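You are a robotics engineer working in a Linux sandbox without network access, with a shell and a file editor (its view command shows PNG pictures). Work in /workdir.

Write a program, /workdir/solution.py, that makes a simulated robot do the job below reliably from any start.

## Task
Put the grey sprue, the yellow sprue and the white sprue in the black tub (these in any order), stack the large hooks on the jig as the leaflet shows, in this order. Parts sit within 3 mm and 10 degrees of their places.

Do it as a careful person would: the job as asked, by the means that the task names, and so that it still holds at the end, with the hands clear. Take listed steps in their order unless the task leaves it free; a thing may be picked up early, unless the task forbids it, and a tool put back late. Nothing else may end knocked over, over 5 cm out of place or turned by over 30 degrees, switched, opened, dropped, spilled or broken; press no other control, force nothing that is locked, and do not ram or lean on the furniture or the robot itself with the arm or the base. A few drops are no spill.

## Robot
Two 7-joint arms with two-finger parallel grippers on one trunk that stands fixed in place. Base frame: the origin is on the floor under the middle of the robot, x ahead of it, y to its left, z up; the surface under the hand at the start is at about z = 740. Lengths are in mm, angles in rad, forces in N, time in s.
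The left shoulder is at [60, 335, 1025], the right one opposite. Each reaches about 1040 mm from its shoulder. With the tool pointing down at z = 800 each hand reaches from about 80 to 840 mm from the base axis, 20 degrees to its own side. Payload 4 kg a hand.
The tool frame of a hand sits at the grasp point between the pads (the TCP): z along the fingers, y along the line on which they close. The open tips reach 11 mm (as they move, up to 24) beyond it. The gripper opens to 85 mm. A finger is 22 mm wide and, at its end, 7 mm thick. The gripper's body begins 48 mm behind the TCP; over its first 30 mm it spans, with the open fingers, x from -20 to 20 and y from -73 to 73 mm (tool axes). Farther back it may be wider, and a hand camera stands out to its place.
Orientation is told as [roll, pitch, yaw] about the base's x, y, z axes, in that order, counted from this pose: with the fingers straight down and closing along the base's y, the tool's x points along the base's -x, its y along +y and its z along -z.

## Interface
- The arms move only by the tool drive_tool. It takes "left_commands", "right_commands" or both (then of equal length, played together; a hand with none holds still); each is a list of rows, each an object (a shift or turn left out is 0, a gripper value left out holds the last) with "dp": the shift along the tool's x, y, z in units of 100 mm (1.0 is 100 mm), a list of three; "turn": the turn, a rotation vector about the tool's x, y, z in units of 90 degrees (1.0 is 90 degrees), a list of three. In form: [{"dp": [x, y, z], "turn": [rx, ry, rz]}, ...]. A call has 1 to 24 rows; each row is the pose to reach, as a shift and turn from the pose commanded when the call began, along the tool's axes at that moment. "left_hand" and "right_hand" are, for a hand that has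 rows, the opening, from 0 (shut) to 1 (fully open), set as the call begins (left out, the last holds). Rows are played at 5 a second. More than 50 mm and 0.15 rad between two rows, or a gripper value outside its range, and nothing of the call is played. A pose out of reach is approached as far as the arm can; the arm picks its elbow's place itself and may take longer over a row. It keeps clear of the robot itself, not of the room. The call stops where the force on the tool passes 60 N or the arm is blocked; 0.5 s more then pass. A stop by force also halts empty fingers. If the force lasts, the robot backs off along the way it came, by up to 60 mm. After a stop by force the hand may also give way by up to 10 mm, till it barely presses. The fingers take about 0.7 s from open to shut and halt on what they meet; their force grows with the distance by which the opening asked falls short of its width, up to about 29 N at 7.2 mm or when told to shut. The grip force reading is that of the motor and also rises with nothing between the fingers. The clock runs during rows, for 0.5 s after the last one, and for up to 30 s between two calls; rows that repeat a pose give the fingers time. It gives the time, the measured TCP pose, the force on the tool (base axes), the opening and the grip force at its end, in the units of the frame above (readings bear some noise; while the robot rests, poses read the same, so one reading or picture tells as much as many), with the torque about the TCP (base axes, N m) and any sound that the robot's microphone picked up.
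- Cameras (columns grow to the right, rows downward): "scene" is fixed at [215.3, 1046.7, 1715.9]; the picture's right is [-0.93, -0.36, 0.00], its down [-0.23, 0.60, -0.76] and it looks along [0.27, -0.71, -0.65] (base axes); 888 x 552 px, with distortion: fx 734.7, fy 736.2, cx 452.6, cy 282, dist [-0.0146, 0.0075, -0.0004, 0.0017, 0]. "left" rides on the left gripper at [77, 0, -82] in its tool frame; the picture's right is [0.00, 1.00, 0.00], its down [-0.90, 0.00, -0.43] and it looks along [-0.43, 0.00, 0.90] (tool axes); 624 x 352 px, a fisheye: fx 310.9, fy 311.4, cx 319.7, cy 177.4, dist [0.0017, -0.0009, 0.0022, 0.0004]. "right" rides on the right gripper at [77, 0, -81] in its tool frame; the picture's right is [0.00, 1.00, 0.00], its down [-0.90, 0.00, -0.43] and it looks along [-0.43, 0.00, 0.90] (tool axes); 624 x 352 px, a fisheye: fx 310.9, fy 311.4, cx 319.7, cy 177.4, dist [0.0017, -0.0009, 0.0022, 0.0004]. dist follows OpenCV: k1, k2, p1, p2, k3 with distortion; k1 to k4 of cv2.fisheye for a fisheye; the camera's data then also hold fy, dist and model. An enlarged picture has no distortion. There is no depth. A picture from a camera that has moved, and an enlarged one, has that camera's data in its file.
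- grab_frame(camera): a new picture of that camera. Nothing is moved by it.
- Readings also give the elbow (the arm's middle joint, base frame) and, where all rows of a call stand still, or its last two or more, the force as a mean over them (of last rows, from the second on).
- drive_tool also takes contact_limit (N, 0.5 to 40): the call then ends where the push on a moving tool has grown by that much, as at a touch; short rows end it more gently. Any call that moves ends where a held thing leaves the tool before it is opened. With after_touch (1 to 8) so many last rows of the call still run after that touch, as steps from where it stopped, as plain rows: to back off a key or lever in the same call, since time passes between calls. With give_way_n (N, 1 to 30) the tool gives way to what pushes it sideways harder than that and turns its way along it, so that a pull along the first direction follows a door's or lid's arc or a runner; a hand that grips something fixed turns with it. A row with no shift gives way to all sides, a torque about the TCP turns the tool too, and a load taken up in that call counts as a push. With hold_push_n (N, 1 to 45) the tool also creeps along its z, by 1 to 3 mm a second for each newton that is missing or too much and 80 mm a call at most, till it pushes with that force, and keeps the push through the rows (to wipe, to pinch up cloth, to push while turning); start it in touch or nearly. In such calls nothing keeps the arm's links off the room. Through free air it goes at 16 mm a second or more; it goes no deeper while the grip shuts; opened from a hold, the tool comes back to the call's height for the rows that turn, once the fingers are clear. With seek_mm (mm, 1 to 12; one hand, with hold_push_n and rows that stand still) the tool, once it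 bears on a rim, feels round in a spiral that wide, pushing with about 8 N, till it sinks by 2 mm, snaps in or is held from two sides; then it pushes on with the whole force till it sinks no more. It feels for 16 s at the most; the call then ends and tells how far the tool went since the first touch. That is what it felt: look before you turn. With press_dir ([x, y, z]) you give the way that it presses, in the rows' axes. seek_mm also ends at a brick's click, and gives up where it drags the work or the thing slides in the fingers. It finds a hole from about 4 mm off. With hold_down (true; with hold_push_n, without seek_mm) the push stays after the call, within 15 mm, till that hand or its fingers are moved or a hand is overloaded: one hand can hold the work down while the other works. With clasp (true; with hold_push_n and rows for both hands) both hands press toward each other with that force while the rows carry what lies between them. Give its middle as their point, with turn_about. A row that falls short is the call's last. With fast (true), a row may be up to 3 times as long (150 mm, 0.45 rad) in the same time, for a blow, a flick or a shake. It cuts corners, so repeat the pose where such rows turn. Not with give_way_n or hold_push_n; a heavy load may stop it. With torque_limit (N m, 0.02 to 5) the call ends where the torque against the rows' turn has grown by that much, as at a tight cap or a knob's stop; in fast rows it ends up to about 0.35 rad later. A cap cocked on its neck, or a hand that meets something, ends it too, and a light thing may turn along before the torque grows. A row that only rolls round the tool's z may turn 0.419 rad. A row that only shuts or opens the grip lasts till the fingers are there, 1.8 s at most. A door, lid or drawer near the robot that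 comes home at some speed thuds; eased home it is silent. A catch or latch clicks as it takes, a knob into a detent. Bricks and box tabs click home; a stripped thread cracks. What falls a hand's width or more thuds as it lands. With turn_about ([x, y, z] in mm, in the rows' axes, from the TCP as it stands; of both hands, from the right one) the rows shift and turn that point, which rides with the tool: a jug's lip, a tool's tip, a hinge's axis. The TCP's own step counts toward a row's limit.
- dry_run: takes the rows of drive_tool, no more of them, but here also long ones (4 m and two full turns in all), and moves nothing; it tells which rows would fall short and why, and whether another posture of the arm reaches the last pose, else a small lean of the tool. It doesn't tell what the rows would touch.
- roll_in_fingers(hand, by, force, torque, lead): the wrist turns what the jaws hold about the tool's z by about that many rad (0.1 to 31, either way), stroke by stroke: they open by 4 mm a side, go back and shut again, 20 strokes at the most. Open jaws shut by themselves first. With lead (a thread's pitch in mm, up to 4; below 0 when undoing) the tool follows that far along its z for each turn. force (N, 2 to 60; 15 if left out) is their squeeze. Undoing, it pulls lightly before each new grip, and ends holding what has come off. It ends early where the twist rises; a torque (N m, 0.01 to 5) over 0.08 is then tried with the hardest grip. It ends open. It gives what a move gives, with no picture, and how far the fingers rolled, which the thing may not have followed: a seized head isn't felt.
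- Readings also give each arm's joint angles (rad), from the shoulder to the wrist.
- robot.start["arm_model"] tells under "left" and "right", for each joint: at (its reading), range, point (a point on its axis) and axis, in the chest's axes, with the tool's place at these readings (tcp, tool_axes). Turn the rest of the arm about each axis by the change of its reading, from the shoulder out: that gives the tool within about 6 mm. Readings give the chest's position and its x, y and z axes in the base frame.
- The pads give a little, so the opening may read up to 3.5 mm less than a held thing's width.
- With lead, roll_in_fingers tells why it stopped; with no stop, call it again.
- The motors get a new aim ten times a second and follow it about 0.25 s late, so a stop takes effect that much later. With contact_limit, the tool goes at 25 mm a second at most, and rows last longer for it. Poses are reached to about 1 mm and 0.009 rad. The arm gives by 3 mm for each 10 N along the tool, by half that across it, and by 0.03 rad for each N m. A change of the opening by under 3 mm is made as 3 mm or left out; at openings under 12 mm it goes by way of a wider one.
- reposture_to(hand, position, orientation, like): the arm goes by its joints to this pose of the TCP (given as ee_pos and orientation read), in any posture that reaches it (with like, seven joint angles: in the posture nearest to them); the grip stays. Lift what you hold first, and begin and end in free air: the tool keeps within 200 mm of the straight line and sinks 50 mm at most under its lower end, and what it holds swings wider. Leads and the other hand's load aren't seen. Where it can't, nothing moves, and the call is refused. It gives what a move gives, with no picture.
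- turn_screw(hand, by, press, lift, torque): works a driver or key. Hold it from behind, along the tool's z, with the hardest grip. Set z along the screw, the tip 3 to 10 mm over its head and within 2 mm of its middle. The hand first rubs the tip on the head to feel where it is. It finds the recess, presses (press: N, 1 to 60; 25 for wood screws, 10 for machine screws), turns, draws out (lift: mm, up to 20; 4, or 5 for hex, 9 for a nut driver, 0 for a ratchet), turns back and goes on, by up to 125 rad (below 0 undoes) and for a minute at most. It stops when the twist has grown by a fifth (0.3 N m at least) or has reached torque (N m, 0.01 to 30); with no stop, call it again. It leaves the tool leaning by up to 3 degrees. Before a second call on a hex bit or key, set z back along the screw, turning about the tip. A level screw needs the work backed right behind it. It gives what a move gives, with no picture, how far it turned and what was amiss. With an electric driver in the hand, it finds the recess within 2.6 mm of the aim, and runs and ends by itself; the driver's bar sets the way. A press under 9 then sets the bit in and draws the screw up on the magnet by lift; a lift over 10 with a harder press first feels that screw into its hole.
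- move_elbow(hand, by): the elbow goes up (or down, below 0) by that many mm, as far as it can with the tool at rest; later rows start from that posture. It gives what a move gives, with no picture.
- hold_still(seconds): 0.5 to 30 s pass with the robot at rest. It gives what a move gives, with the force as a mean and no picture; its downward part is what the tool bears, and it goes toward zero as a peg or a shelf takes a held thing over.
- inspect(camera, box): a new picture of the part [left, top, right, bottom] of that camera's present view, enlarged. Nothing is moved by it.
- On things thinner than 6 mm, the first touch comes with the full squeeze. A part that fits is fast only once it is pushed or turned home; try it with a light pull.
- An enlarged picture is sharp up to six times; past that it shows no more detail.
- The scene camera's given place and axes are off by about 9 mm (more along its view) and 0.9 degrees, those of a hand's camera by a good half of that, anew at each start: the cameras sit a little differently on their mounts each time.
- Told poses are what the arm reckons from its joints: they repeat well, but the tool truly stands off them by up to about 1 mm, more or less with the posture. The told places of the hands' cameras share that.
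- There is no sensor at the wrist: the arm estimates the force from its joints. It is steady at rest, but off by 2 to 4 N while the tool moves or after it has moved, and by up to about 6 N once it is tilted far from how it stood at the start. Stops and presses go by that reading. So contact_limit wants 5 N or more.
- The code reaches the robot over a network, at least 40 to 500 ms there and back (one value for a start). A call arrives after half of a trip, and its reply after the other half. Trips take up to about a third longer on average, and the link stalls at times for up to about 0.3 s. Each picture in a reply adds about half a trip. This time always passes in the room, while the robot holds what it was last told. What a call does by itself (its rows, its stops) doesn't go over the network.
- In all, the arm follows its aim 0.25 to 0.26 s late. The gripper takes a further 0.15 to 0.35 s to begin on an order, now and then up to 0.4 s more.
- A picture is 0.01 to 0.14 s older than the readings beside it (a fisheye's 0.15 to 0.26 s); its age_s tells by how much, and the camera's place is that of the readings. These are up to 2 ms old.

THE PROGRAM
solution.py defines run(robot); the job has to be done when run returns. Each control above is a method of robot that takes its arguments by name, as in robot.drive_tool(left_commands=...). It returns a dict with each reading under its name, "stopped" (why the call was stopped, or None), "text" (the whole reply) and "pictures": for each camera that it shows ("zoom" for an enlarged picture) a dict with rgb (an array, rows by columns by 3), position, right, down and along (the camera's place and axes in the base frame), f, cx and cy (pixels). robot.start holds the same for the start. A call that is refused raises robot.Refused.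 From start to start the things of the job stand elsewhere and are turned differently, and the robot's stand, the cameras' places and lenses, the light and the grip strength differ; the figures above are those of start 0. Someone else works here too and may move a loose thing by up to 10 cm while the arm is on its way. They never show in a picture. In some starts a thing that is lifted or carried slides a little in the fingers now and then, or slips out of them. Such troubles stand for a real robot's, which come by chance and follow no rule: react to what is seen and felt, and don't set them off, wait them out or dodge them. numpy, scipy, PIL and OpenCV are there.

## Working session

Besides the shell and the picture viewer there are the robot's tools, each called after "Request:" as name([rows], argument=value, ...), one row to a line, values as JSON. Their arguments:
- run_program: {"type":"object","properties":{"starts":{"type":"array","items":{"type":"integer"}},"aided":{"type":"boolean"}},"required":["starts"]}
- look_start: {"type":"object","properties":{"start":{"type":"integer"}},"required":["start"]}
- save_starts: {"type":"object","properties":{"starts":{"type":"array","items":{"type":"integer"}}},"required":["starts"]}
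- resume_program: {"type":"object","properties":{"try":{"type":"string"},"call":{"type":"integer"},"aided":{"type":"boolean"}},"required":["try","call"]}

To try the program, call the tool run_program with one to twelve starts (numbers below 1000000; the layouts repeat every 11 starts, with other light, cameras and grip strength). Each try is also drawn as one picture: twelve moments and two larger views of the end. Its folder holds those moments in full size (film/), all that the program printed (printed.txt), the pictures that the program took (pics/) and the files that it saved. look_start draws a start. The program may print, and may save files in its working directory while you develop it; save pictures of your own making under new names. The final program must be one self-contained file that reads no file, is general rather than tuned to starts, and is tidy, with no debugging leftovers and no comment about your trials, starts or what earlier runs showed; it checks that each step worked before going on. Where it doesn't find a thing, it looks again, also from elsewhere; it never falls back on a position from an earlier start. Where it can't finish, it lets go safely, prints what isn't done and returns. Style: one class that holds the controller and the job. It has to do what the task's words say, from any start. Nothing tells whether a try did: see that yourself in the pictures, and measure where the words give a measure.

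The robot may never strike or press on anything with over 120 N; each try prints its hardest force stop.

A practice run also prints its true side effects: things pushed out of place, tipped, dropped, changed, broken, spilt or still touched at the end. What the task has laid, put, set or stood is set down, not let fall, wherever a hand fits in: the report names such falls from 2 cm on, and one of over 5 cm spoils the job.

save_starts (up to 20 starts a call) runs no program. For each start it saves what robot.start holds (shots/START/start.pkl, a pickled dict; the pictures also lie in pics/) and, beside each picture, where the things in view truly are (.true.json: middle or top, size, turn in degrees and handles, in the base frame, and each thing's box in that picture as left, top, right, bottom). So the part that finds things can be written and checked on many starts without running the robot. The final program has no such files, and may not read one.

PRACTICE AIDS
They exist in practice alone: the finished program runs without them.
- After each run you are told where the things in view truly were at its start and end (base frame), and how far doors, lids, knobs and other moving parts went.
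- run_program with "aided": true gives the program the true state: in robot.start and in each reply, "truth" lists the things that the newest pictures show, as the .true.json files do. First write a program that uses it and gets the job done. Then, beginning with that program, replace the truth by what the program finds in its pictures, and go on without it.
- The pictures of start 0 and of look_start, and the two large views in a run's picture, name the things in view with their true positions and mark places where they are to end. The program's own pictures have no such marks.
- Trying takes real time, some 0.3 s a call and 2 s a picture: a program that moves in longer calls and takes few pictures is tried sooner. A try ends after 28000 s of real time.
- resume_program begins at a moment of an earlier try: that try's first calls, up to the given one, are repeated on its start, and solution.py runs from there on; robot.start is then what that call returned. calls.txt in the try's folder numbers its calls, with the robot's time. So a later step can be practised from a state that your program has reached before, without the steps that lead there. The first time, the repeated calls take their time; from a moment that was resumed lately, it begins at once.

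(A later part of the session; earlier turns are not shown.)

```bash
cd /workdir; ls; ls src dev runs; wc -l src/*; cat src/a_head.py
```

```text
dev
pics
runs
shots
solution.py
src
start0
dev:
base.py
e1.py
e2.py
e3.py
e4.py
e5.py
m1.py
m2.py
m3.py
m4.py
m5.py
mont.py
off.py
t1.py
vis.py

runs:
002_start4
003_start4
004_start4
005_start4
006_start4
007_start11
007_start12
007_start13
007_start14
007_start15
007_start16
007_start17
007_start18
007_start19
007_start20
007_start21

src:
a_head.py
b_motion.py
c_vision.py
  197 src/a_head.py
   16 src/b_motion.py
  329 src/c_vision.py
  542 total
"""Put three sprues in the tub, then stack ten hooks on the counting jig, five to a station.

Everything is found with the two hand cameras, by fitting the parts' outlines to enlarged
pictures. Lengths are in mm, angles in rad; a pose is a 4 x 4 matrix in the base frame.
"""
import functools
import itertools
from types import SimpleNamespace as Record

import cv2
import numpy as np
from scipy import ndimage, optimize
from scipy.spatial.transform import Rotation

# The robot.
SIDE = {"left": 1, "right": -1}
FINGERS_DOWN = np.diag([-1.0, 1.0, -1.0])
FULL_OPENING = 85.0
PAD_WIDTH = 22.0
TOUCH = 7.0                 # N, the push that ends a careful move
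REACH_RESERVE = 8.0         # a planned pose leaves the arm this far from stretched

# The table and the heights over it at which the hands work.
TABLE = 740.0
WORK_AREA = np.array([[280.0, -620.0], [1020.0, 760.0]])
SAFE = TABLE + 54.0         # fingertips and loads cross the table above this
OVERVIEW = TABLE + 280.0

# The parts, each in a frame at the middle of its body.
HOOK_OUTLINE = np.array([
    (17.0, -23.7), (18.4, -22.3), (19.35, -19.5), (19.45, -15.95), (19.05, -14.0), (17.5, -12.05),
    (15.2, -11.1), (-10.65, -4.9), (-11.95, -4.1), (-12.5, -3.3), (-12.75, -1.8), (-12.55, 17.3),
    (-12.0, 18.6), (-11.15, 19.15), (-5.6, 21.45), (-4.6, 21.65), (-3.15, 21.4), (1.9, 19.15),
    (2.7, 18.6), (3.45, 17.3), (4.3, 12.9), (3.85, 11.75), (1.3, 10.05), (0.8, 8.7), (2.05, 6.25),
    (2.9, 5.7), (3.85, 5.6), (4.8, 5.9), (8.3, 7.9), (9.4, 8.95), (10.0, 10.3), (10.05, 11.8),
    (8.65, 20.2), (8.1, 21.6), (7.15, 22.75), (5.85, 23.55), (-2.0, 26.8), (-3.95, 27.25),
    (-5.45, 27.15), (-6.9, 26.75), (-14.85, 23.7), (-16.2, 23.0), (-17.4, 21.45), (-17.75, 19.5),
    (-19.5, -22.55), (-19.15, -24.5), (-18.75, -25.4), (-17.25, -26.8), (-15.3, -27.25),
    (-14.3, -27.25), (14.6, -24.45)])
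HOOK_SLOT = np.array([
    (-11.75, -18.5), (-11.1, -19.3), (-10.6, -19.4), (11.0, -19.4), (12.2, -18.9), (12.7, -17.5),
    (12.2, -16.1), (11.0, -15.6), (-10.6, -15.6), (-11.1, -15.7), (-11.75, -16.5)])
HOOK_THICKNESS = 3.0
HOOK_GRIPS = ((np.radians(95.5), (-2.45, 0.65)), (np.radians(-2.35), (0.15, -15.0)))  # jaw line
PLATE = (180.0, 85.0, 14.0)
STATIONS = ((-42.7, 0.15), (47.3, 0.15))         # where the hooks' middles belong on the plate
BLADE = Record(at=(0.5, -17.5), half=(10.2, 0.8), height=25.0)     # placed in a hook's frame
PIN = Record(at=(-4.7, 14.2), half=(5.4, 5.4), height=30.0)
STACK = 5
BOARD = (250.0, 170.0, 3.0)
RAIL = Record(offset=42.5, half=(120.0, 9.0), top=TABLE + 12.0)
TUB = (150.0, 110.0, 39.0)
TUB_FLOOR = TABLE + 4.0
SPRUE = Record(count=3, radius=29.0, height=22.0, runner=3.0, stalk=5.0)
LEAFLET_LEAN = np.radians(30.0)


def pose(position=(0, 0, 0), rotation=np.eye(3)):
    result = np.eye(4)
    result[:3, :3], result[:3, 3] = rotation, position
    return result


def turned(vector):
    return Rotation.from_rotvec(vector).as_matrix()


def turn_of(rotation):
    return Rotation.from_matrix(rotation[:3, :3]).as_rotvec()


def level(x, y, z, yaw=0.0):
    return pose((x, y, z), turned((0, 0, yaw)))


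def yaw_of(frame):
    return np.arctan2(frame[1, 0], frame[0, 0])


def tilt_of(frame):
    return np.arccos(min(1.0, abs(frame[2, 2])))


def shifted(frame, x=0.0, y=0.0, z=0.0):
    return pose((x, y, z)) @ frame


def into_base(frame, points):
    return np.asarray(points) @ frame[:3, :3].T + frame[:3, 3]


def into_frame(frame, points):
    return (np.asarray(points) - frame[:3, 3]) @ frame[:3, :3]


def unit(vectors):
    return vectors / np.maximum(np.linalg.norm(vectors, axis=-1, keepdims=True), 1e-9)


def apart(a, b):
    """Distance between two poses, seen from above."""
    return np.linalg.norm(a[:2, 3] - b[:2, 3])


def corners(low, high):
    return np.array(list(itertools.product(*zip(low, high))), float)


def disc(radius):
    return cv2.getStructuringElement(cv2.MORPH_ELLIPSE, (2 * int(max(1, round(radius))) + 1,) * 2)


def rectangle(length, width, cut):
    """Outline of a rectangle with cut corners."""
    x, y = length / 2, width / 2
    half = np.array([(x, cut - y), (x, y - cut), (x - cut, y), (cut - x, y)])
    return np.vstack([half, -half])


def prism(loops, height, bevel, spacing, cell, channel):
    """A flat part: its outline and holes (all anticlockwise), with points and normals along them."""
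    points, normals = [], []
    for index, loop in enumerate(loops):
        for a, b in zip(loop, np.roll(loop, -1, axis=0)):
            count = int(round(np.linalg.norm(b - a) / spacing))
            points += [a + (b - a) * (k + 0.5) / count for k in range(count)]
            normals += [unit((b - a)[::-1] * (1, -1)) * (-1 if index else 1)] * count
    return Record(loops=loops, height=height, bevel=bevel, cell=cell, channel=channel,
                  radius=np.linalg.norm(loops[0], axis=1).max(),
                  points=np.pad(points, ((0, 0), (0, 1))), normals=np.pad(normals, ((0, 0), (0, 1))))


SHAPES = {
    "hook": prism([HOOK_OUTLINE, HOOK_SLOT], HOOK_THICKNESS, 0.3, 1.2, 1.5, "dark"),
    "jig": prism([rectangle(*PLATE[:2], 0.7)], PLATE[2], 1.0, 2.5, 4.0, "yellow"),
    "tub": prism([rectangle(*TUB[:2], 7.0)], TUB[2], 1.0, 4.0, 4.0, "not red"),
    "board": prism([rectangle(*BOARD[:2], 0.5)], BOARD[2], 0.5, 5.0, 5.0, "light"),
}


def tip_reach(opening):
    """How far the fingertips stand beyond the TCP: they swing forward as they close."""
    return 57.15 * np.sqrt(1 - (opening / 114.3 - 0.089) ** 2) - 32.45


def hand_boxes(opening):
    """The hand as boxes in the tool frame: first the fingers, then body, cameras and wrist."""
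    y, z = opening / 2, tip_reach(opening)
    finger = [((-11, y, z - 38), (11, y + 7, z)), ((-9, y + 7, z - 44), (9, y + 14, z - 5)),
              ((-14, y, -48), (14, y + 31, z - 39))]
    finger += [((a[0], -b[1], a[2]), (b[0], -a[1], b[2])) for a, b in finger]
    return finger + [((-20, -73, -110), (20, 73, -48)), ((-58, -18, -118), (-30, 18, -68)),
                     ((66, -16, -112), (106, 16, -70)), ((-46, -48, -240), (86, 48, -100))]


@functools.lru_cache(maxsize=None)
def hand_points(opening):
    """Points all over the hand's surface, closest together on the fingers."""
    cloud = []
    for index, (low, high) in enumerate(hand_boxes(opening)):
        spacing = 5 if index < 6 else 9
        axes = [np.linspace(a, b, int(np.ceil((b - a) / spacing)) + 1) for a, b in zip(low, high)]
        grid = np.stack(np.meshgrid(*axes), -1).reshape(-1, 3)
        cloud.append(grid[(np.isclose(grid, low) | np.isclose(grid, high)).any(1)])
    return np.vstack(cloud)


def pinch(width, lean, rise):
    """Tool pose about a grip point, jaws along y, leaning about y.

    The point lies midway across the pads, `rise` above their lowest corner.
    """
    angle = max(abs(lean), 1e-6)
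    sin, cos, tan = np.sin(angle), np.cos(angle), np.tan(angle)
    middle = (min(rise / tan, PAD_WIDTH / cos - rise * tan) - rise * tan) / 2
    tip = np.array([np.sign(lean) * (PAD_WIDTH / 2 * cos - middle), 0, PAD_WIDTH / 2 * sin - rise])
    rotation = turned((0, -lean, 0)) @ FINGERS_DOWN
    return pose(tip - rotation[:, 2] * tip_reach(width), rotation)


class Job:
    """Drives the arms, reads the pictures and does the job."""

    def __init__(self, robot):
        self.robot = robot
        self.readings = dict(robot.start)
        self.aim = {hand: self.tool(hand) for hand in SIDE}
        self.lens = {hand: robot.start["pictures"][hand] for hand in SIDE}
        self.camera_on_tool = {hand: np.linalg.inv(self.tool(hand)) @ self.told_camera(self.lens[hand])
                               for hand in SIDE}
        self.mount_error = {}
        self.arms = {hand: self.measure_arm(hand) for hand in SIDE}
        self.parked = set()
        self.things = {kind: [] for kind in ("jig", "tub", "board", "hook", "sprue")}
        self.leaflet = None
        self.in_tub = []
        self.stacked = [0] * len(STATIONS)
```

```bash
cd /workdir; cat src/b_motion.py; cat src/c_vision.py
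```

```text
    # ------------------------------------------------------------------ moving

    def tool(self, hand):
        rotation = Rotation.from_euler("xyz", self.readings[hand + "_orientation"]).as_matrix()
        return pose(self.readings[hand + "_ee_pos"], rotation @ FINGERS_DOWN)

    def opening(self, hand):
        return self.readings[hand + "_width"]

    def measure_arm(self, hand):
        model = self.robot.start["arm_model"][hand]
        shoulder, elbow, wrist = (np.array(model["point"][k]) for k in (1, 3, 5))
        chest = pose(self.readings["chest position"], np.transpose(self.readings["chest axes"]))
        return Record(shoulder=into_base(chest, shoulder), upper=np.linalg.norm(elbow - shoulder),
                      fore=np.linalg.norm(wrist - elbow), hand=np.linalg.norm(wrist - model["tcp"]))

    # ------------------------------------------------------------------ pictures

    @staticmethod
    def told_camera(picture):
        u, _, v = np.linalg.svd(np.array([picture[k] for k in ("right", "down", "along")]).T)
        return pose(picture["position"], u @ v)

    def camera(self, view):
        return view.told @ self.mount_error.get(view.hand, np.eye(4))

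    def project(self, view, points, camera=None):
        local = into_frame(self.camera(view) if camera is None else camera, points)
        return view.centre + view.f * local[..., :2] / np.maximum(local[..., 2:], 1.0)

    def look(self, hand, points=None, margin=12):
        """An enlarged picture that holds the points, or else a wide one."""
        lens = self.lens[hand]
        centre, size = np.array([lens["cx"], lens["cy"]]), np.array(lens["rgb"].shape[1::-1])
        if points is None:
            low, high = centre - lens["f"] * np.array([0.76, 0.4]), centre + lens["f"] * np.array([0.76, 0.3])
        else:
            camera = self.tool(hand) @ self.camera_on_tool[hand] @ self.mount_error.get(hand, np.eye(4))
            local = into_frame(camera, points)
            angle = np.arctan2(np.linalg.norm(local[:, :2], axis=1), local[:, 2])
            pixels = centre + lens["f"] * np.minimum(angle, 0.8)[:, None] * unit(local[:, :2])
            low, high = pixels.min(0) - margin, pixels.max(0) + margin
        low = np.clip(low, 0, size - 60)
        high = np.clip(high, low + 40, size)
        reply = self.robot.inspect(camera=hand, box=[int(v) for v in (*low, *high)])
        return self.make_view(hand, reply["pictures"]["zoom"], self.opening(hand))

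    def make_view(self, hand, picture, opening):
        """A picture with its colour channels and a mask of what the hand leaves free."""
        rgb = cv2.GaussianBlur(picture["rgb"].astype(np.float32), (0, 0), 0.6)
        red, green, blue = cv2.split(rgb)
        channels = {"dark": -np.log(red + 60), "light": np.log(green + 60),
                    "yellow": 1.5 * (green - blue) / (red + 60),
                    "not red": 2.0 * (green - red) / (red + green + 20)}
        view = Record(hand=hand, rgb=rgb, channels=channels, told=self.told_camera(picture),
                      f=picture["f"], centre=np.array([picture["cx"], picture["cy"]]) - 0.5,
                      free=np.ones(rgb.shape[:2], np.uint8))
        tool = view.told @ np.linalg.inv(self.camera_on_tool[hand])
        slack = 1.0 if hand in self.mount_error else 5.0
        return self.without(view, [into_base(tool, corners(np.subtract(low, slack), np.add(high, slack)))
                                   for low, high in hand_boxes(opening)[:7]])

    def without(self, view, bodies):
        """The view with these convex bodies, each given by its corners, masked out."""
        free = view.free.copy()
        for body in bodies:
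            if into_frame(self.camera(view), body)[:, 2].min() > 5:
                pixels = np.clip(self.project(view, body), -9000, 9000)
                cv2.fillConvexPoly(free, cv2.convexHull(np.int32(pixels.round())), 0)
        return Record(**{**vars(view), "free": free})

    @staticmethod
    def body(kind, frame, slack=0.0):
        shape = SHAPES[kind]
        outline = shape.loops[0] + slack * np.sign(shape.loops[0])
        return into_base(frame, [(x, y, z * (shape.height / 2 + slack)) for x, y in outline for z in (-1, 1)])

    def sample(self, view, image, points):
        """Values of an image of this view at points of the room; zero outside it."""
        pixels = np.clip(self.project(view, points), -9, 9999).astype(np.float32)
        flat = pixels.reshape(-1, pixels.shape[-2], 2)
        values = cv2.remap(image, flat[..., 0], flat[..., 1], cv2.INTER_LINEAR)
        return values.reshape(pixels.shape[:-1] + image.shape[2:])

    def plan_view(self, view, z, cell, area=WORK_AREA):
        """The picture as a map of the plane at height z: colours, mask and each cell's place."""
        x, y = np.meshgrid(*(np.arange(a, b, cell) for a, b in np.transpose(area)))
        grid = np.dstack([x, y, np.full_like(x, z)])
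        local = into_frame(self.camera(view), grid)
        steep = np.linalg.norm(local, axis=-1) < 2.2 * (self.camera(view)[2, 3] - z)
        seen = (self.sample(view, view.free, grid) > 0) & steep
        crop = ndimage.find_objects(seen.astype(int))[0] if seen.any() else np.s_[:2, :2]
        blur = 0.35 * cell * view.f / np.linalg.norm(local[crop], axis=-1).mean()
        rgb = self.sample(view, cv2.GaussianBlur(view.rgb, (0, 0), max(blur, 0.3)), grid[crop])
        return rgb, seen[crop], grid[crop]

    # ------------------------------------------------------------------ finding flat parts

    @staticmethod
    def table_colour(rgb, seen):
        reddish = seen & (rgb[..., 0] > 1.25 * rgb[..., 1]) & (rgb[..., 1] < 1.4 * rgb[..., 2])
        return np.median(rgb[reddish], axis=0) if reddish.sum() > 30 else np.array([130.0, 75.0, 72.0])

    def evidence(self, kind, rgb, seen, cell):
        """For each cell of a map, from -1 to 1: does it have the looks of this kind of part?"""
        red, green, blue = cv2.split(rgb)
        table = self.table_colour(rgb, seen)
        yellow = (np.minimum(red, green) - blue) / (green + blue + 10)
        if kind == "hook":
            around = cv2.morphologyEx(np.where(seen, red, red[seen].max()), cv2.MORPH_CLOSE, disc(14 / cell))
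            score = (0.55 - red / (around + 1)) / 0.12
        elif kind == "jig":
            score = (yellow - 0.2) / 0.08
        elif kind == "tub":
            redness = (red - green) / (red + green + 10) / ((table[0] - table[1]) / (table[0] + table[1]))
            score = np.minimum((0.5 - redness) / 0.2, (1.05 - green / table[0]) / 0.2)
        else:
            pale = np.minimum((green / table[1] - 1.5) / 0.2, (0.2 - yellow) / 0.05)
            pale = np.minimum(pale, (green / (red + 1) - 0.8) / 0.05)
            score = cv2.morphologyEx(pale, cv2.MORPH_CLOSE, disc(14 / cell))
        return (np.clip(score, -1, 1) * seen).astype(np.float32)

    def match(self, view, kind, z, area=WORK_AREA, least=0.45):
        """Rough poses of parts of a kind, from sliding their outline over a map; the best first."""
        shape = SHAPES[kind]
        rgb, seen, grid = self.plan_view(view, z, shape.cell, area)
        if seen.sum() < 100:
            return []
        evidence = self.evidence(kind, rgb, seen, shape.cell)
        half = int(shape.radius / shape.cell) + 5
        yaws = np.radians(np.arange(0, 360, 10) if kind == "hook" else np.arange(0, 180, 5))
        faces = (np.eye(3), FINGERS_DOWN) if kind == "hook" else (np.eye(3),)
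        turns = [turned((0, 0, yaw)) @ face for yaw in yaws for face in faces]
        best, which = np.full(evidence.shape, -1.0), np.zeros(evidence.shape, int)
        for index, rotation in enumerate(turns):
            inside = np.zeros((2 * half + 1,) * 2, np.uint8)
            outline = shape.loops[0] @ rotation[:2, :2].T / shape.cell + half
            cv2.fillPoly(inside, [np.int32(outline * 16)], 1, shift=4)
            band = cv2.dilate(inside, disc(4)) - cv2.dilate(inside, disc(1))
            template = (inside / inside.sum() - band / band.sum()) / 2
            score = cv2.filter2D(evidence, -1, template, borderType=cv2.BORDER_CONSTANT)
            which[score > best] = index
            best = np.maximum(best, score)
        peaks = np.argwhere((best >= least) & (best == ndimage.maximum_filter(best, half)))
        peaks = sorted(map(tuple, peaks), key=lambda peak: -best[peak])
        return [pose(grid[peak], turns[which[peak]]) for peak in peaks[:14]]

    def silhouette(self, view, shape, frame):
        """Points on a part's silhouette, their outward normals in the picture, and pixels per mm."""
        eye = into_frame(frame, self.camera(view)[:3, 3])
        along = np.cross((0, 0, 1), shape.normals)
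        facing = ((eye - shape.points) * shape.normals).sum(1) > 0
        points = shape.points - shape.bevel * shape.normals
        points[:, 2] = np.where(facing, -1, 1) * np.sign(eye[2]) * (shape.height / 2 - shape.bevel)
        outward = unit(np.cross(along, eye - points)) * np.sign(eye[2])
        points = into_base(frame, points + shape.bevel * outward)
        pixels = self.project(view, points)
        tangents = self.project(view, points + along @ frame[:3, :3].T) - pixels
        steps = self.project(view, points + outward @ frame[:3, :3].T) - pixels
        normals = unit(tangents[:, ::-1] * (1, -1))
        scales = (normals * steps).sum(1)
        return points, normals * np.sign(scales)[:, None], np.abs(scales), facing

    @staticmethod
    def edge_offsets(view, channel, pixels, normals, reach):
        """How far along each normal the part's edge lies, whether it is in view and whether it shows."""
        steps = np.arange(-reach - 2, reach + 2.01, 0.5)
        lines = (pixels[:, None] + steps[None, :, None] * normals[:, None]).astype(np.float32)
        profiles = cv2.remap(view.channels[channel], lines[..., 0], lines[..., 1], cv2.INTER_LINEAR,
                             borderMode=cv2.BORDER_REPLICATE)
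        free = cv2.remap(view.free, lines[..., 0], lines[..., 1], cv2.INTER_NEAREST).all(1)
        slopes = -2 * ndimage.gaussian_filter1d(profiles, 1.5, axis=1, order=1)
        peak = np.argmax((slopes * (1 - 0.3 * (steps / reach) ** 2))[:, 4:-4], axis=1) + 4
        before, at, after = (slopes[np.arange(len(peak)), peak + k] for k in (-1, 0, 1))
        nudge = np.clip(0.5 * (before - after) / np.minimum(before - 2 * at + after, -1e-9), -1, 1)
        return steps[peak] + 0.5 * nudge, free, free & (at > 0.035)

    def fit(self, view, kind, guess, reach=5.0, lift=1.0, lean=0.004, top_only=False):
        """Draw a part's silhouette onto the edges in a picture.

        `reach` is how far the edges may lie from the guess; `lift` and `lean` tell how unsure
        its height and tilt are. The result's `match` is the share of the visible outline that
        was found and `shown` the share of the whole.
        """
        shape, frame, swell = SHAPES[kind], guess.copy(), 0.0
        prior = np.diag(1 / np.array([50, 50, lift, lean, lean, 1, 0.6 if kind == "hook" else 0.1])) ** 2
        for share in (1, 1, 0.7, 0.5, 0.35, 0.2, 0.1, 0, 0):
            points, normals, scales, facing = self.silhouette(view, shape, frame)
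            window = float(np.clip(share * reach * np.median(scales), 2.5, 60))
            pixels = self.project(view, points)
            offsets, free, found = self.edge_offsets(view, shape.channel, pixels, normals, window)
            if top_only:
                free, found = free & ~facing, found & ~facing
            slope = np.stack([((self.project(view, points + 0.1 * axis) - pixels) * normals).sum(1) / 0.1
                              for axis in np.eye(3)], axis=1)
            jacobian = np.column_stack([slope, np.cross(points - frame[:3, 3], slope), np.ones(len(slope))])
            drift = np.r_[frame[:3, 3] - guess[:3, 3], turn_of(frame @ np.linalg.inv(guess)), swell]
            noise, step = max(0.5, window / 5), np.zeros(7)
            for softness in (3, 1.5, 1):
                misses = offsets - swell - jacobian @ step
                weights = found / (1 + (misses / (softness * noise)) ** 2) / (2 * noise) ** 2
                step = np.linalg.solve(jacobian.T @ (jacobian * weights[:, None]) + prior,
                                       jacobian.T @ (weights * (offsets - swell)) - prior @ drift)
            frame = pose(frame[:3, 3] + step[:3], turned(step[3:6]) @ frame[:3, :3])
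            swell += step[6]
        good = found & (np.abs(misses) < np.maximum(1.0, (0.25 if kind == "hook" else 0.7) * scales))
        return Record(kind=kind, frame=frame, match=good.sum() / max(free.sum(), 1), shown=good.mean(),
                      sharpness=np.median(scales))

    def find(self, view, kind, area=WORK_AREA):
        """All parts of a kind that lie in a view."""
        z = RAIL.top if kind == "hook" else TABLE + SHAPES[kind].height / 2
        found = []
        for guess in self.match(view, kind, z, area):
            if kind == "hook":
                part = self.fit(view, kind, guess, 4.0, lift=8.0, lean=0.08)
            else:
                part = self.fit(view, kind, guess, 10.0, lift=1.0 if view.hand in self.mount_error else 5.0)
            if part.match > 0.6 and part.shown > 0.5 and abs(part.frame[2, 3] - z) < 30:
                found.append(part)
        return found

    def blade_contrast(self, view, jig):
        """How clearly blades and pins show where they would stand on a jig with this pose."""
        total = []
        for station in STATIONS:
            seat = jig @ level(*station, PLATE[2] / 2)
            blade = [(x, y, z) for x, y, z in corners((-1, -1, 0), (1, 1, 18)) * (*BLADE.half, 1)]
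            blade += [(-5, 0, BLADE.height), (5, 0, BLADE.height)]
            ring = np.exp(2j * np.pi * np.arange(16) / 16) * PIN.half[0]
            pin = [(c.real, c.imag, z) for c in ring for z in (0, 22)] + [(0, 0, PIN.height)]
            for post, at in ((blade, BLADE.at), (pin, PIN.at)):
                pixels = self.project(view, into_base(seat, np.add(post, (*at, 0))))
                inside = np.zeros_like(view.free)
                cv2.fillConvexPoly(inside, cv2.convexHull(np.int32(np.clip(pixels, -999, 9999).round())), 1)
                rim = cv2.morphologyEx(inside, cv2.MORPH_GRADIENT, disc(1)) & view.free
                total.append(rim)
        light = view.channels["light"]
        slope = np.hypot(cv2.Sobel(light, -1, 1, 0), cv2.Sobel(light, -1, 0, 1))
        yellow = cv2.erode(np.uint8(view.channels["yellow"] > 0.15), disc(2))
        rims = np.any(total, axis=0) & (yellow > 0)
        return float(np.minimum(slope[rims], 0.3).mean()) if rims.sum() > 20 else 0.0

    def orient_jig(self, views, jig):
        """The plate looks the same from both ends: turn its frame to match blades and pins."""
        options = (jig, jig @ level(0, 0, 0, np.pi))
        votes = np.array([[self.blade_contrast(view, option) for option in options] for view in views])
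        return options[int(np.argmax(votes[votes.min(1) > 0].sum(0)))]

    def find_leaflet(self, views):
        """Frame at the middle of the leaflet's foot, x pointing behind it, and its half width."""
        cell = 4.0
        shape = tuple(np.ceil(np.ptp(WORK_AREA, axis=0) / cell).astype(int)[::-1])
        votes = np.zeros(shape)
        for view in views:
            known = [self.body(kind, part.frame, 8) for kind in ("board", "jig") for part in self.things[kind]]
            rgb, seen, grid = self.plan_view(self.without(view, known), TABLE, cell)
            row, column = ((grid[0, 0, :2] - WORK_AREA[0]) / cell).round().astype(int)[::-1]
            table = self.table_colour(rgb, seen)
            paper = rgb[..., 1] > np.maximum(1.35 * table[1], 0.72 * rgb[..., 0])
            paper = cv2.morphologyEx(np.uint8(paper & seen), cv2.MORPH_CLOSE, disc(2))
            votes[row:row + seen.shape[0], column:column + seen.shape[1]] += seen * (2.0 * paper - 1)
        labels, count = ndimage.label(cv2.morphologyEx(np.uint8(votes > 0), cv2.MORPH_OPEN, disc(4)))
        blobs = [np.argwhere(labels == k + 1)[:, ::-1] * cell + WORK_AREA[0] for k in range(count)]
        feet = []
        for blob in (b for b in blobs if len(b) * cell ** 2 > 15000):
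            for angle in np.radians(np.arange(-45, 46)):
                local = blob @ turned((0, 0, angle))[:2, :2]
                front = local[:, 0].min()
                foot = local[local[:, 0] < front + 20, 1]
                frame = level(0, 0, TABLE, angle) @ level(front, (foot.min() + foot.max()) / 2, 0)
                if np.ptp(foot) > 250:
                    feet.append((len(foot), Record(frame=frame, half=np.ptp(foot) / 2 + 10)))
        return max(feet, key=lambda foot: foot[0])[1] if feet else None

    # ------------------------------------------------------------------ finding sprues

    @staticmethod
    def standing_out(rgb, per_mm):
        """How much each pixel differs from its surroundings; shade counts little, colour much."""
        size = int(np.clip(9 * per_mm, 3, 60)) * 2 + 1
        around = cv2.medianBlur(np.uint8(np.clip(rgb, 0, 255)), size).astype(np.float32)
        red, green, blue = cv2.split(np.log((rgb + 15) / (around + 15)))
        light = (red + green + blue) / 3
        return np.sqrt(((red - green) / 0.11) ** 2 + ((green - blue) / 0.2) ** 2
                       + (light / np.where(light > 0, 0.2, 0.45)) ** 2), around

    def find_sprues(self, view, area=WORK_AREA):
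        """Small, thin things that lie on the table."""
        known = [self.body(kind, part.frame, 4) for kind in SHAPES for part in self.things[kind]]
        rgb, seen, grid = self.plan_view(self.without(view, known), TABLE + 3, 1.0, area)
        if seen.sum() < 100:
            return []
        table = self.table_colour(rgb, seen)
        contrast, around = self.standing_out(np.where(seen[..., None], rgb, table).astype(np.float32), 1.0)
        on_table = (around[..., 0] > 1.15 * around[..., 1]) & (around[..., 1] < 1.25 * around[..., 2])
        marks = np.uint8((contrast > 1) & seen)
        labels, _ = ndimage.label(cv2.dilate(marks, disc(3)))
        found = []
        for index, box in enumerate(ndimage.find_objects(labels)):
            wider = tuple(slice(max(s.start - 4, 0), s.stop + 4) for s in box)
            cells = (labels[wider] == index + 1) & (marks[wider] > 0)
            if not 70 < cells.sum() < 900:
                continue
            places = grid[wider][cells][:, :2]
            _, radius = cv2.minEnclosingCircle(np.float32(places))
            breadth = min(cv2.minAreaRect(np.float32(places))[1])
            strength = np.minimum(contrast[wider][cells], 3).sum()
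            if 14 < radius < 42 and breadth > 10 and on_table[wider][seen[wider]].mean() > 0.93 and strength > 150:
                found.append(Record(kind="sprue", frame=level(*places.mean(0), TABLE), upright=True,
                                    shown=seen[wider].mean(),
                                    sharpness=view.f / np.linalg.norm(self.camera(view)[:3, 3] - grid[wider][0, 0])))
        return found

    def find_stalk(self, views, near, floor=TABLE):
        """The sprue's stalk, as the thickest body that all the views agree on.

        The frame lies on the floor under the stalk, its x along the stalk if that is not upright.
        """
        axes = [np.arange(c - 34, c + 34.1) for c in near[:2]] + [floor + np.arange(1.0, 36)]
        grid = np.stack(np.meshgrid(*axes, indexing="ij"), -1)
        thickness = np.full(grid.shape[:-1], np.inf)
        for view in views:
            per_mm = view.f / np.linalg.norm(self.camera(view)[:3, 3] - (*near[:2], floor + 10))
            marks = np.uint8(self.standing_out(view.rgb, per_mm)[0] > 1)
            marks = cv2.morphologyEx(marks, cv2.MORPH_CLOSE, disc(0.6 * per_mm)) & view.free
            depth = cv2.distanceTransform(marks, cv2.DIST_L2, 3) / per_mm
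            thickness = np.minimum(thickness, self.sample(view, depth, grid))
        directions = [np.array([0, 0, 1.0])] + [
            np.array([np.cos(a) * np.cos(rise), np.sin(a) * np.cos(rise), np.sin(rise)])
            for a in np.radians(np.arange(0, 360, 15)) for rise in np.radians([0, 20, 40, 60])]
        middles = np.argwhere(thickness > 1.5)
        if len(middles) < 5:
            return None
        along = np.linspace(-7, 7, 8)[:, None, None]
        scores = np.array([ndimage.map_coordinates(thickness, (middles + along * d).T, order=1).mean(1)
                           for d in directions])
        scores[0] += 0.15
        which, index = np.unravel_index(np.argmax(scores), scores.shape)
        if scores[which, index] < 1.6:
            return None
        middle, direction = grid[tuple(middles[index])], directions[which]
        return Record(kind="sprue", frame=level(*middle[:2], floor, np.arctan2(direction[1], direction[0])),
                      upright=direction[2] > 0.8, rise=middle[2] - floor, score=scores[which, index])
```

```bash
cd /workdir; cat dev/off.py; cat dev/t1.py; cat dev/base.py; cat dev/mont.py
```

```text
import pickle, sys, types, time, numpy as np, cv2, glob
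def load(parts=None):
    src="".join(open(f).read() for f in sorted(glob.glob('/workdir/src/[a-z]_*.py')))
    m=types.ModuleType('sol'); exec(compile(src,'sol','exec'),m.__dict__); return m
def job(m, s):
    r=types.SimpleNamespace(start=pickle.load(open(f'/workdir/shots/{s%11}/start.pkl','rb')))
    return m.Job(r)
import sys; sys.path.insert(0,'/workdir/dev')
from off import *
m=load()
for s in range(11,22):
    L,T=pickle.load(open(f'runs/007_start{s}/log.pkl','rb')); j=job(m,s)
    t0=time.time()
    views=[j.make_view(l['hand'],l['pic'],85) for l in L if l['tag']=='wide']
    out=[]
    for kind,name in (('jig','jig'),('tub','tub'),('board','board'),('hook','hook'),('sprue','sprue')):
        tr=[t for t in T if name in t['name']]; hits=[[] for t in tr]; false=[]
        for v in views:
            for p in (j.find(v,kind) if kind!='sprue' else j.find_sprues(v)):
                d=[np.linalg.norm(p.frame[:2,3]-t.get('centre',t.get('top'))[:2]) for t in tr]; k=int(np.argmin(d))
                if d[k]<25:
                    hits[k].append((d[k],p)); 
                    if p.frame[2,2]<0: false.append('flip')
                else: false.append((np.round(p.frame[:3,3]).tolist(),round(p.shown,2)))
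        best=[max(h,key=lambda a:a[1].shown*a[1].sharpness) for h in hits if h]
        j.things[kind]=[b[1] for b in best]
        out.append(f"{kind} n{[len(h) for h in hits]} d{max([b[0] for b in best]+[0]):.0f} sh{min([b[1].shown for b in best]+[1]):.2f} {false or ''}")
        if kind=='jig' and best:
            f=best[0][1].frame; o=j.orient_jig(views,f)
            out.append('yaw %.0f'%((np.degrees(m.yaw_of(o))-tr[0]['yaw']+180)%360-180)+str(np.round([[j.blade_contrast(v,x) for x in (o,o@m.level(0,0,0,np.pi))] for v in views[::2]],2).tolist()))
    lf=j.find_leaflet(views)
    print(s,'%.1fs'%(time.time()-t0),' | '.join(out), lf and (np.round(lf.frame[:2,3]),round(np.degrees(m.yaw_of(lf.frame))),round(lf.half)))
    o=[]
    for t in T:
        if 'sprue' in t['name'] and t['name'] not in [a[0] for a in o]:
            vs=[j.make_view(l['hand'],l['pic'],85) for l in L if l['tag']==t['name']]
            r=j.find_stalk(vs,np.array(t['centre']))
            o.append((t['name'],r and (np.round((r.frame[:3,3]-t['centre'])@m.turned((0,0,np.radians(t['yaw']))))[:2].tolist(),bool(r.upright),int(r.rise),round(float(r.score),1))))
    print('    ',sorted(o))
import numpy as np, pickle, time
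from scipy.spatial.transform import Rotation as Rot
R0 = np.diag([-1.0, 1.0, -1.0])
def rot(rpy): return Rot.from_euler("xyz", rpy).as_matrix() @ R0
class B:
    def __init__(s, robot):
        s.r = robot; s.st = dict(robot.start); s.log = []
    def pose(s, h): return np.array(s.st[h+"_ee_pos"]), rot(s.st[h+"_orientation"])
    def rows(s, h, p, R, step=40, ang=0.13):
        p0, Q = s.pose(h)
        d = Q.T @ (np.array(p)-p0); w = Rot.from_matrix(Q.T @ R).as_rotvec()
        n = int(max(1, np.ceil(np.linalg.norm(d)/step), np.ceil(np.linalg.norm(w)/ang)))
        return [{"dp": list(d*k/n/100), "turn": list(w*k/n/(np.pi/2))} for k in range(1, n+1)]
    def go(s, h, p, R, grip=None, step=40, hold=0, **kw):
        rows = s.rows(h, p, R, step)
        rows += [rows[-1]]*hold
        a = {h+"_commands": rows[:24]}
        if grip is not None: a[h+"_hand"] = grip
        r = s.r.drive_tool(**a, **kw); s.st.update(r)
        if len(rows) > 24 and not r["stopped"]: return s.go(h, p, R, grip, step, hold, **kw)
        p1, R1 = s.pose(h)
        print("go", h, np.round(p,1), "err", np.round(p1-p,2), np.round(Rot.from_matrix(R1@R.T).as_rotvec(),4), r["stopped"], r["time_s"], r[h+"_joint angles"], r[h+"_width"], r[h+"_ft_force"])
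        return r
    def rec(s, tag, h, pic):
        s.log.append(dict(tag=tag, hand=h, pic=pic, st={k:v for k,v in s.st.items() if k not in ("pictures","text")}))
    def snap(s, h, tag=""):
        r = s.r.grab_frame(camera=h); s.rec(tag, h, r["pictures"][h]); return r["pictures"][h]
    def zoom(s, h, box, tag=""):
        r = s.r.inspect(camera=h, box=[int(b) for b in box]); s.rec(tag, h, r["pictures"]["zoom"]); return r["pictures"]["zoom"]
    def save(s): pickle.dump(s.log, open("log.pkl", "wb"))
CAM_P = np.array([77.0, 0, -82]); CAM_A = np.array([-0.43, 0, 0.903]); 
def Rz(a): return Rot.from_rotvec([0,0,a]).as_matrix()
def Ry(a): return Rot.from_rotvec([0,a,0]).as_matrix()
def lookpose(target, dist, yaw, pitch):
    R = Rz(np.radians(yaw)) @ Ry(np.radians(pitch)) @ R0
    return np.array(target) - R @ (CAM_P + CAM_A*dist), R
def fish(pic, X):
    c = np.array([pic["right"], pic["down"], pic["along"]]) @ (np.array(X)-pic["position"])
    r = np.hypot(c[0], c[1]); th = np.arctan2(r, c[2])
    return np.array([pic["cx"]+pic["f"]*th*c[0]/r, pic["cy"]+pic["fy"]*th*c[1]/r])
def cbox(h, cx=320, cy=177): return [cx-h, cy-h*0.9, cx+h, cy+h*0.9]
import cv2, sys, numpy as np
def mont(ims, cols, out, cell=None, labels=None):
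    ims=[cv2.imread(i) if isinstance(i,str) else i for i in ims]
    if cell: ims=[cv2.resize(i,None,fx=cell/max(i.shape[:2]),fy=cell/max(i.shape[:2]),interpolation=cv2.INTER_AREA) for i in ims]
    H=max(i.shape[0] for i in ims); W=max(i.shape[1] for i in ims)
    rows=(len(ims)+cols-1)//cols
    o=np.zeros((rows*H,cols*W,3),np.uint8)
    for k,i in enumerate(ims):
        y,x=k//cols*H,k%cols*W
        o[y:y+i.shape[0],x:x+i.shape[1]]=i
        if labels: cv2.putText(o,str(labels[k]),(x+4,y+16),0,0.5,(0,255,255),1)
    cv2.imwrite(out,o)
if __name__=="__main__":
    mont(sys.argv[4:], int(sys.argv[2]), sys.argv[1], int(sys.argv[3]) or None, [f.split('/')[-1] for f in sys.argv[4:]])
```

```bash
cd /workdir; ls shots/0 start0/pics runs/007_start11 runs/007_start11/pics | head -80; cat shots/0/pics/000_scene.true.json | head -c 3500
```

```text
runs/007_start11:
calls.txt
film
film.png
log.pkl
pics
printed.txt
solution.py

runs/007_start11/pics:
000_left.json
000_left.png
000_right.json
000_right.png
000_scene.json
000_scene.png
004_zoom.json
004_zoom.png
005_zoom.json
005_zoom.png
006_zoom.json
006_zoom.png
008_zoom.json
008_zoom.png
009_zoom.json
009_zoom.png
010_zoom.json
010_zoom.png
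014_zoom.json
014_zoom.png
015_zoom.json
015_zoom.png
016_zoom.json
016_zoom.png
019_zoom.json
019_zoom.png
020_zoom.json
020_zoom.png
021_zoom.json
021_zoom.png
026_zoom.json
026_zoom.png
029_zoom.json
029_zoom.png
036_zoom.json
036_zoom.png
038_zoom.json
038_zoom.png
045_zoom.json
045_zoom.png
048_zoom.json
048_zoom.png

shots/0:
pics
start.pkl

start0/pics:
000_left.json
000_left.png
000_right.json
000_right.png
000_scene.json
000_scene.png
{"time_s": 0.0, "things": [{"name": "grey sprue", "centre": [807.0, 214.0, 751.0], "size": [45.0, 24.0, 22.0], "yaw": 92.0, "tilt": 0, "foot_top_z": [740.0, 762.0], "box": [311, 333, 329, 350]}, {"name": "black tub", "top": [848.0, -240.0, 744.0], "size": [144.0, 104.0], "yaw": -121.0}, {"name": "yellow sprue", "centre": [420.0, -29.0, 751.0], "size": [43.0, 21.0, 22.0], "yaw": 178.0, "tilt": 0, "foot_top_z": [740.0, 762.0], "box": [544, 301, 566, 318]}, {"name": "white sprue", "centre": [510.0, 103.0, 751.0], "size": [44.0, 22.0, 22.0], "yaw": 168.0, "tilt": 0, "foot_top_z": [740.0, 762.0], "box": [478, 333, 500, 352]}, {"name": "counting jig", "centre": [697.0, 26.0, 762.0], "size": [180.0, 85.0, 44.0], "yaw": -47.0, "tilt": 0, "foot_top_z": [740.0, 784.0], "box": [381, 261, 451, 329]}, {"name": "large hook", "centre": [599.0, 359.0, 753.0], "size": [39.0, 55.0, 3.0], "yaw": -87.0, "tilt": 0, "foot_top_z": [752.0, 755.0], "box": [370, 420, 405, 440]}, {"name": "large hook", "centre": [616.0, 275.0, 753.0], "size": [39.0, 55.0, 3.0], "yaw": -149.0, "tilt": 0, "foot_top_z": [752.0, 755.0], "box": [388, 377, 412, 402]}, {"name": "large hook", "centre": [631.0, 203.0, 753.0], "size": [39.0, 55.0, 3.0], "yaw": 120.0, "tilt": 0, "foot_top_z": [752.0, 755.0], "box": [393, 350, 424, 368]}, {"name": "large hook", "centre": [730.0, 227.0,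 753.0], "size": [39.0, 55.0, 3.0], "yaw": -73.0, "tilt": 0, "foot_top_z": [752.0, 755.0], "box": [338, 346, 369, 362]}, {"name": "large hook", "centre": [689.0, 310.0, 753.0], "size": [39.0, 55.0, 3.0], "yaw": 107.0, "tilt": 0, "foot_top_z": [752.0, 755.0], "box": [337, 382, 369, 400]}, {"name": "large hook", "centre": [547.0, -122.0, 753.0], "size": [39.0, 55.0, 3.0], "yaw": -14.0, "tilt": 0, "foot_top_z": [752.0, 755.0], "box": [500, 256, 523, 274]}, {"name": "large hook", "centre": [545.0, -204.0, 753.0], "size": [39.0, 55.0, 3.0], "yaw": -6.0, "tilt": 0, "foot_top_z": [752.0, 755.0], "box": [514, 235, 534, 251]}, {"name": "large hook", "centre": [546.0, -289.0, 753.0], "size": [39.0, 55.0, 3.0], "yaw": -23.0, "tilt": 0, "foot_top_z": [752.0, 755.0], "box": [534, 216, 546, 228]}, {"name": "large hook", "centre": [621.0, -136.0, 753.0], "size": [39.0, 55.0, 3.0], "yaw": 158.0, "tilt": 0, "foot_top_z": [752.0, 755.0], "box": [463, 245, 487, 262]}, {"name": "large hook", "centre": [630.0, -205.0, 753.0], "size": [39.0, 55.0, 3.0], "yaw": 7.0, "tilt": 0, "foot_top_z": [752.0, 755.0], "box": [478, 227, 495, 242]}, {"name": "cooling board", "centre": [584.0, -212.0, 746.0], "size": [250.0, 170.0, 12.0], "yaw": -91.0, "tilt": 0, "foot_top_z": [740.0, 752.0], "box": [448, 204, 558, 285]}]}
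```

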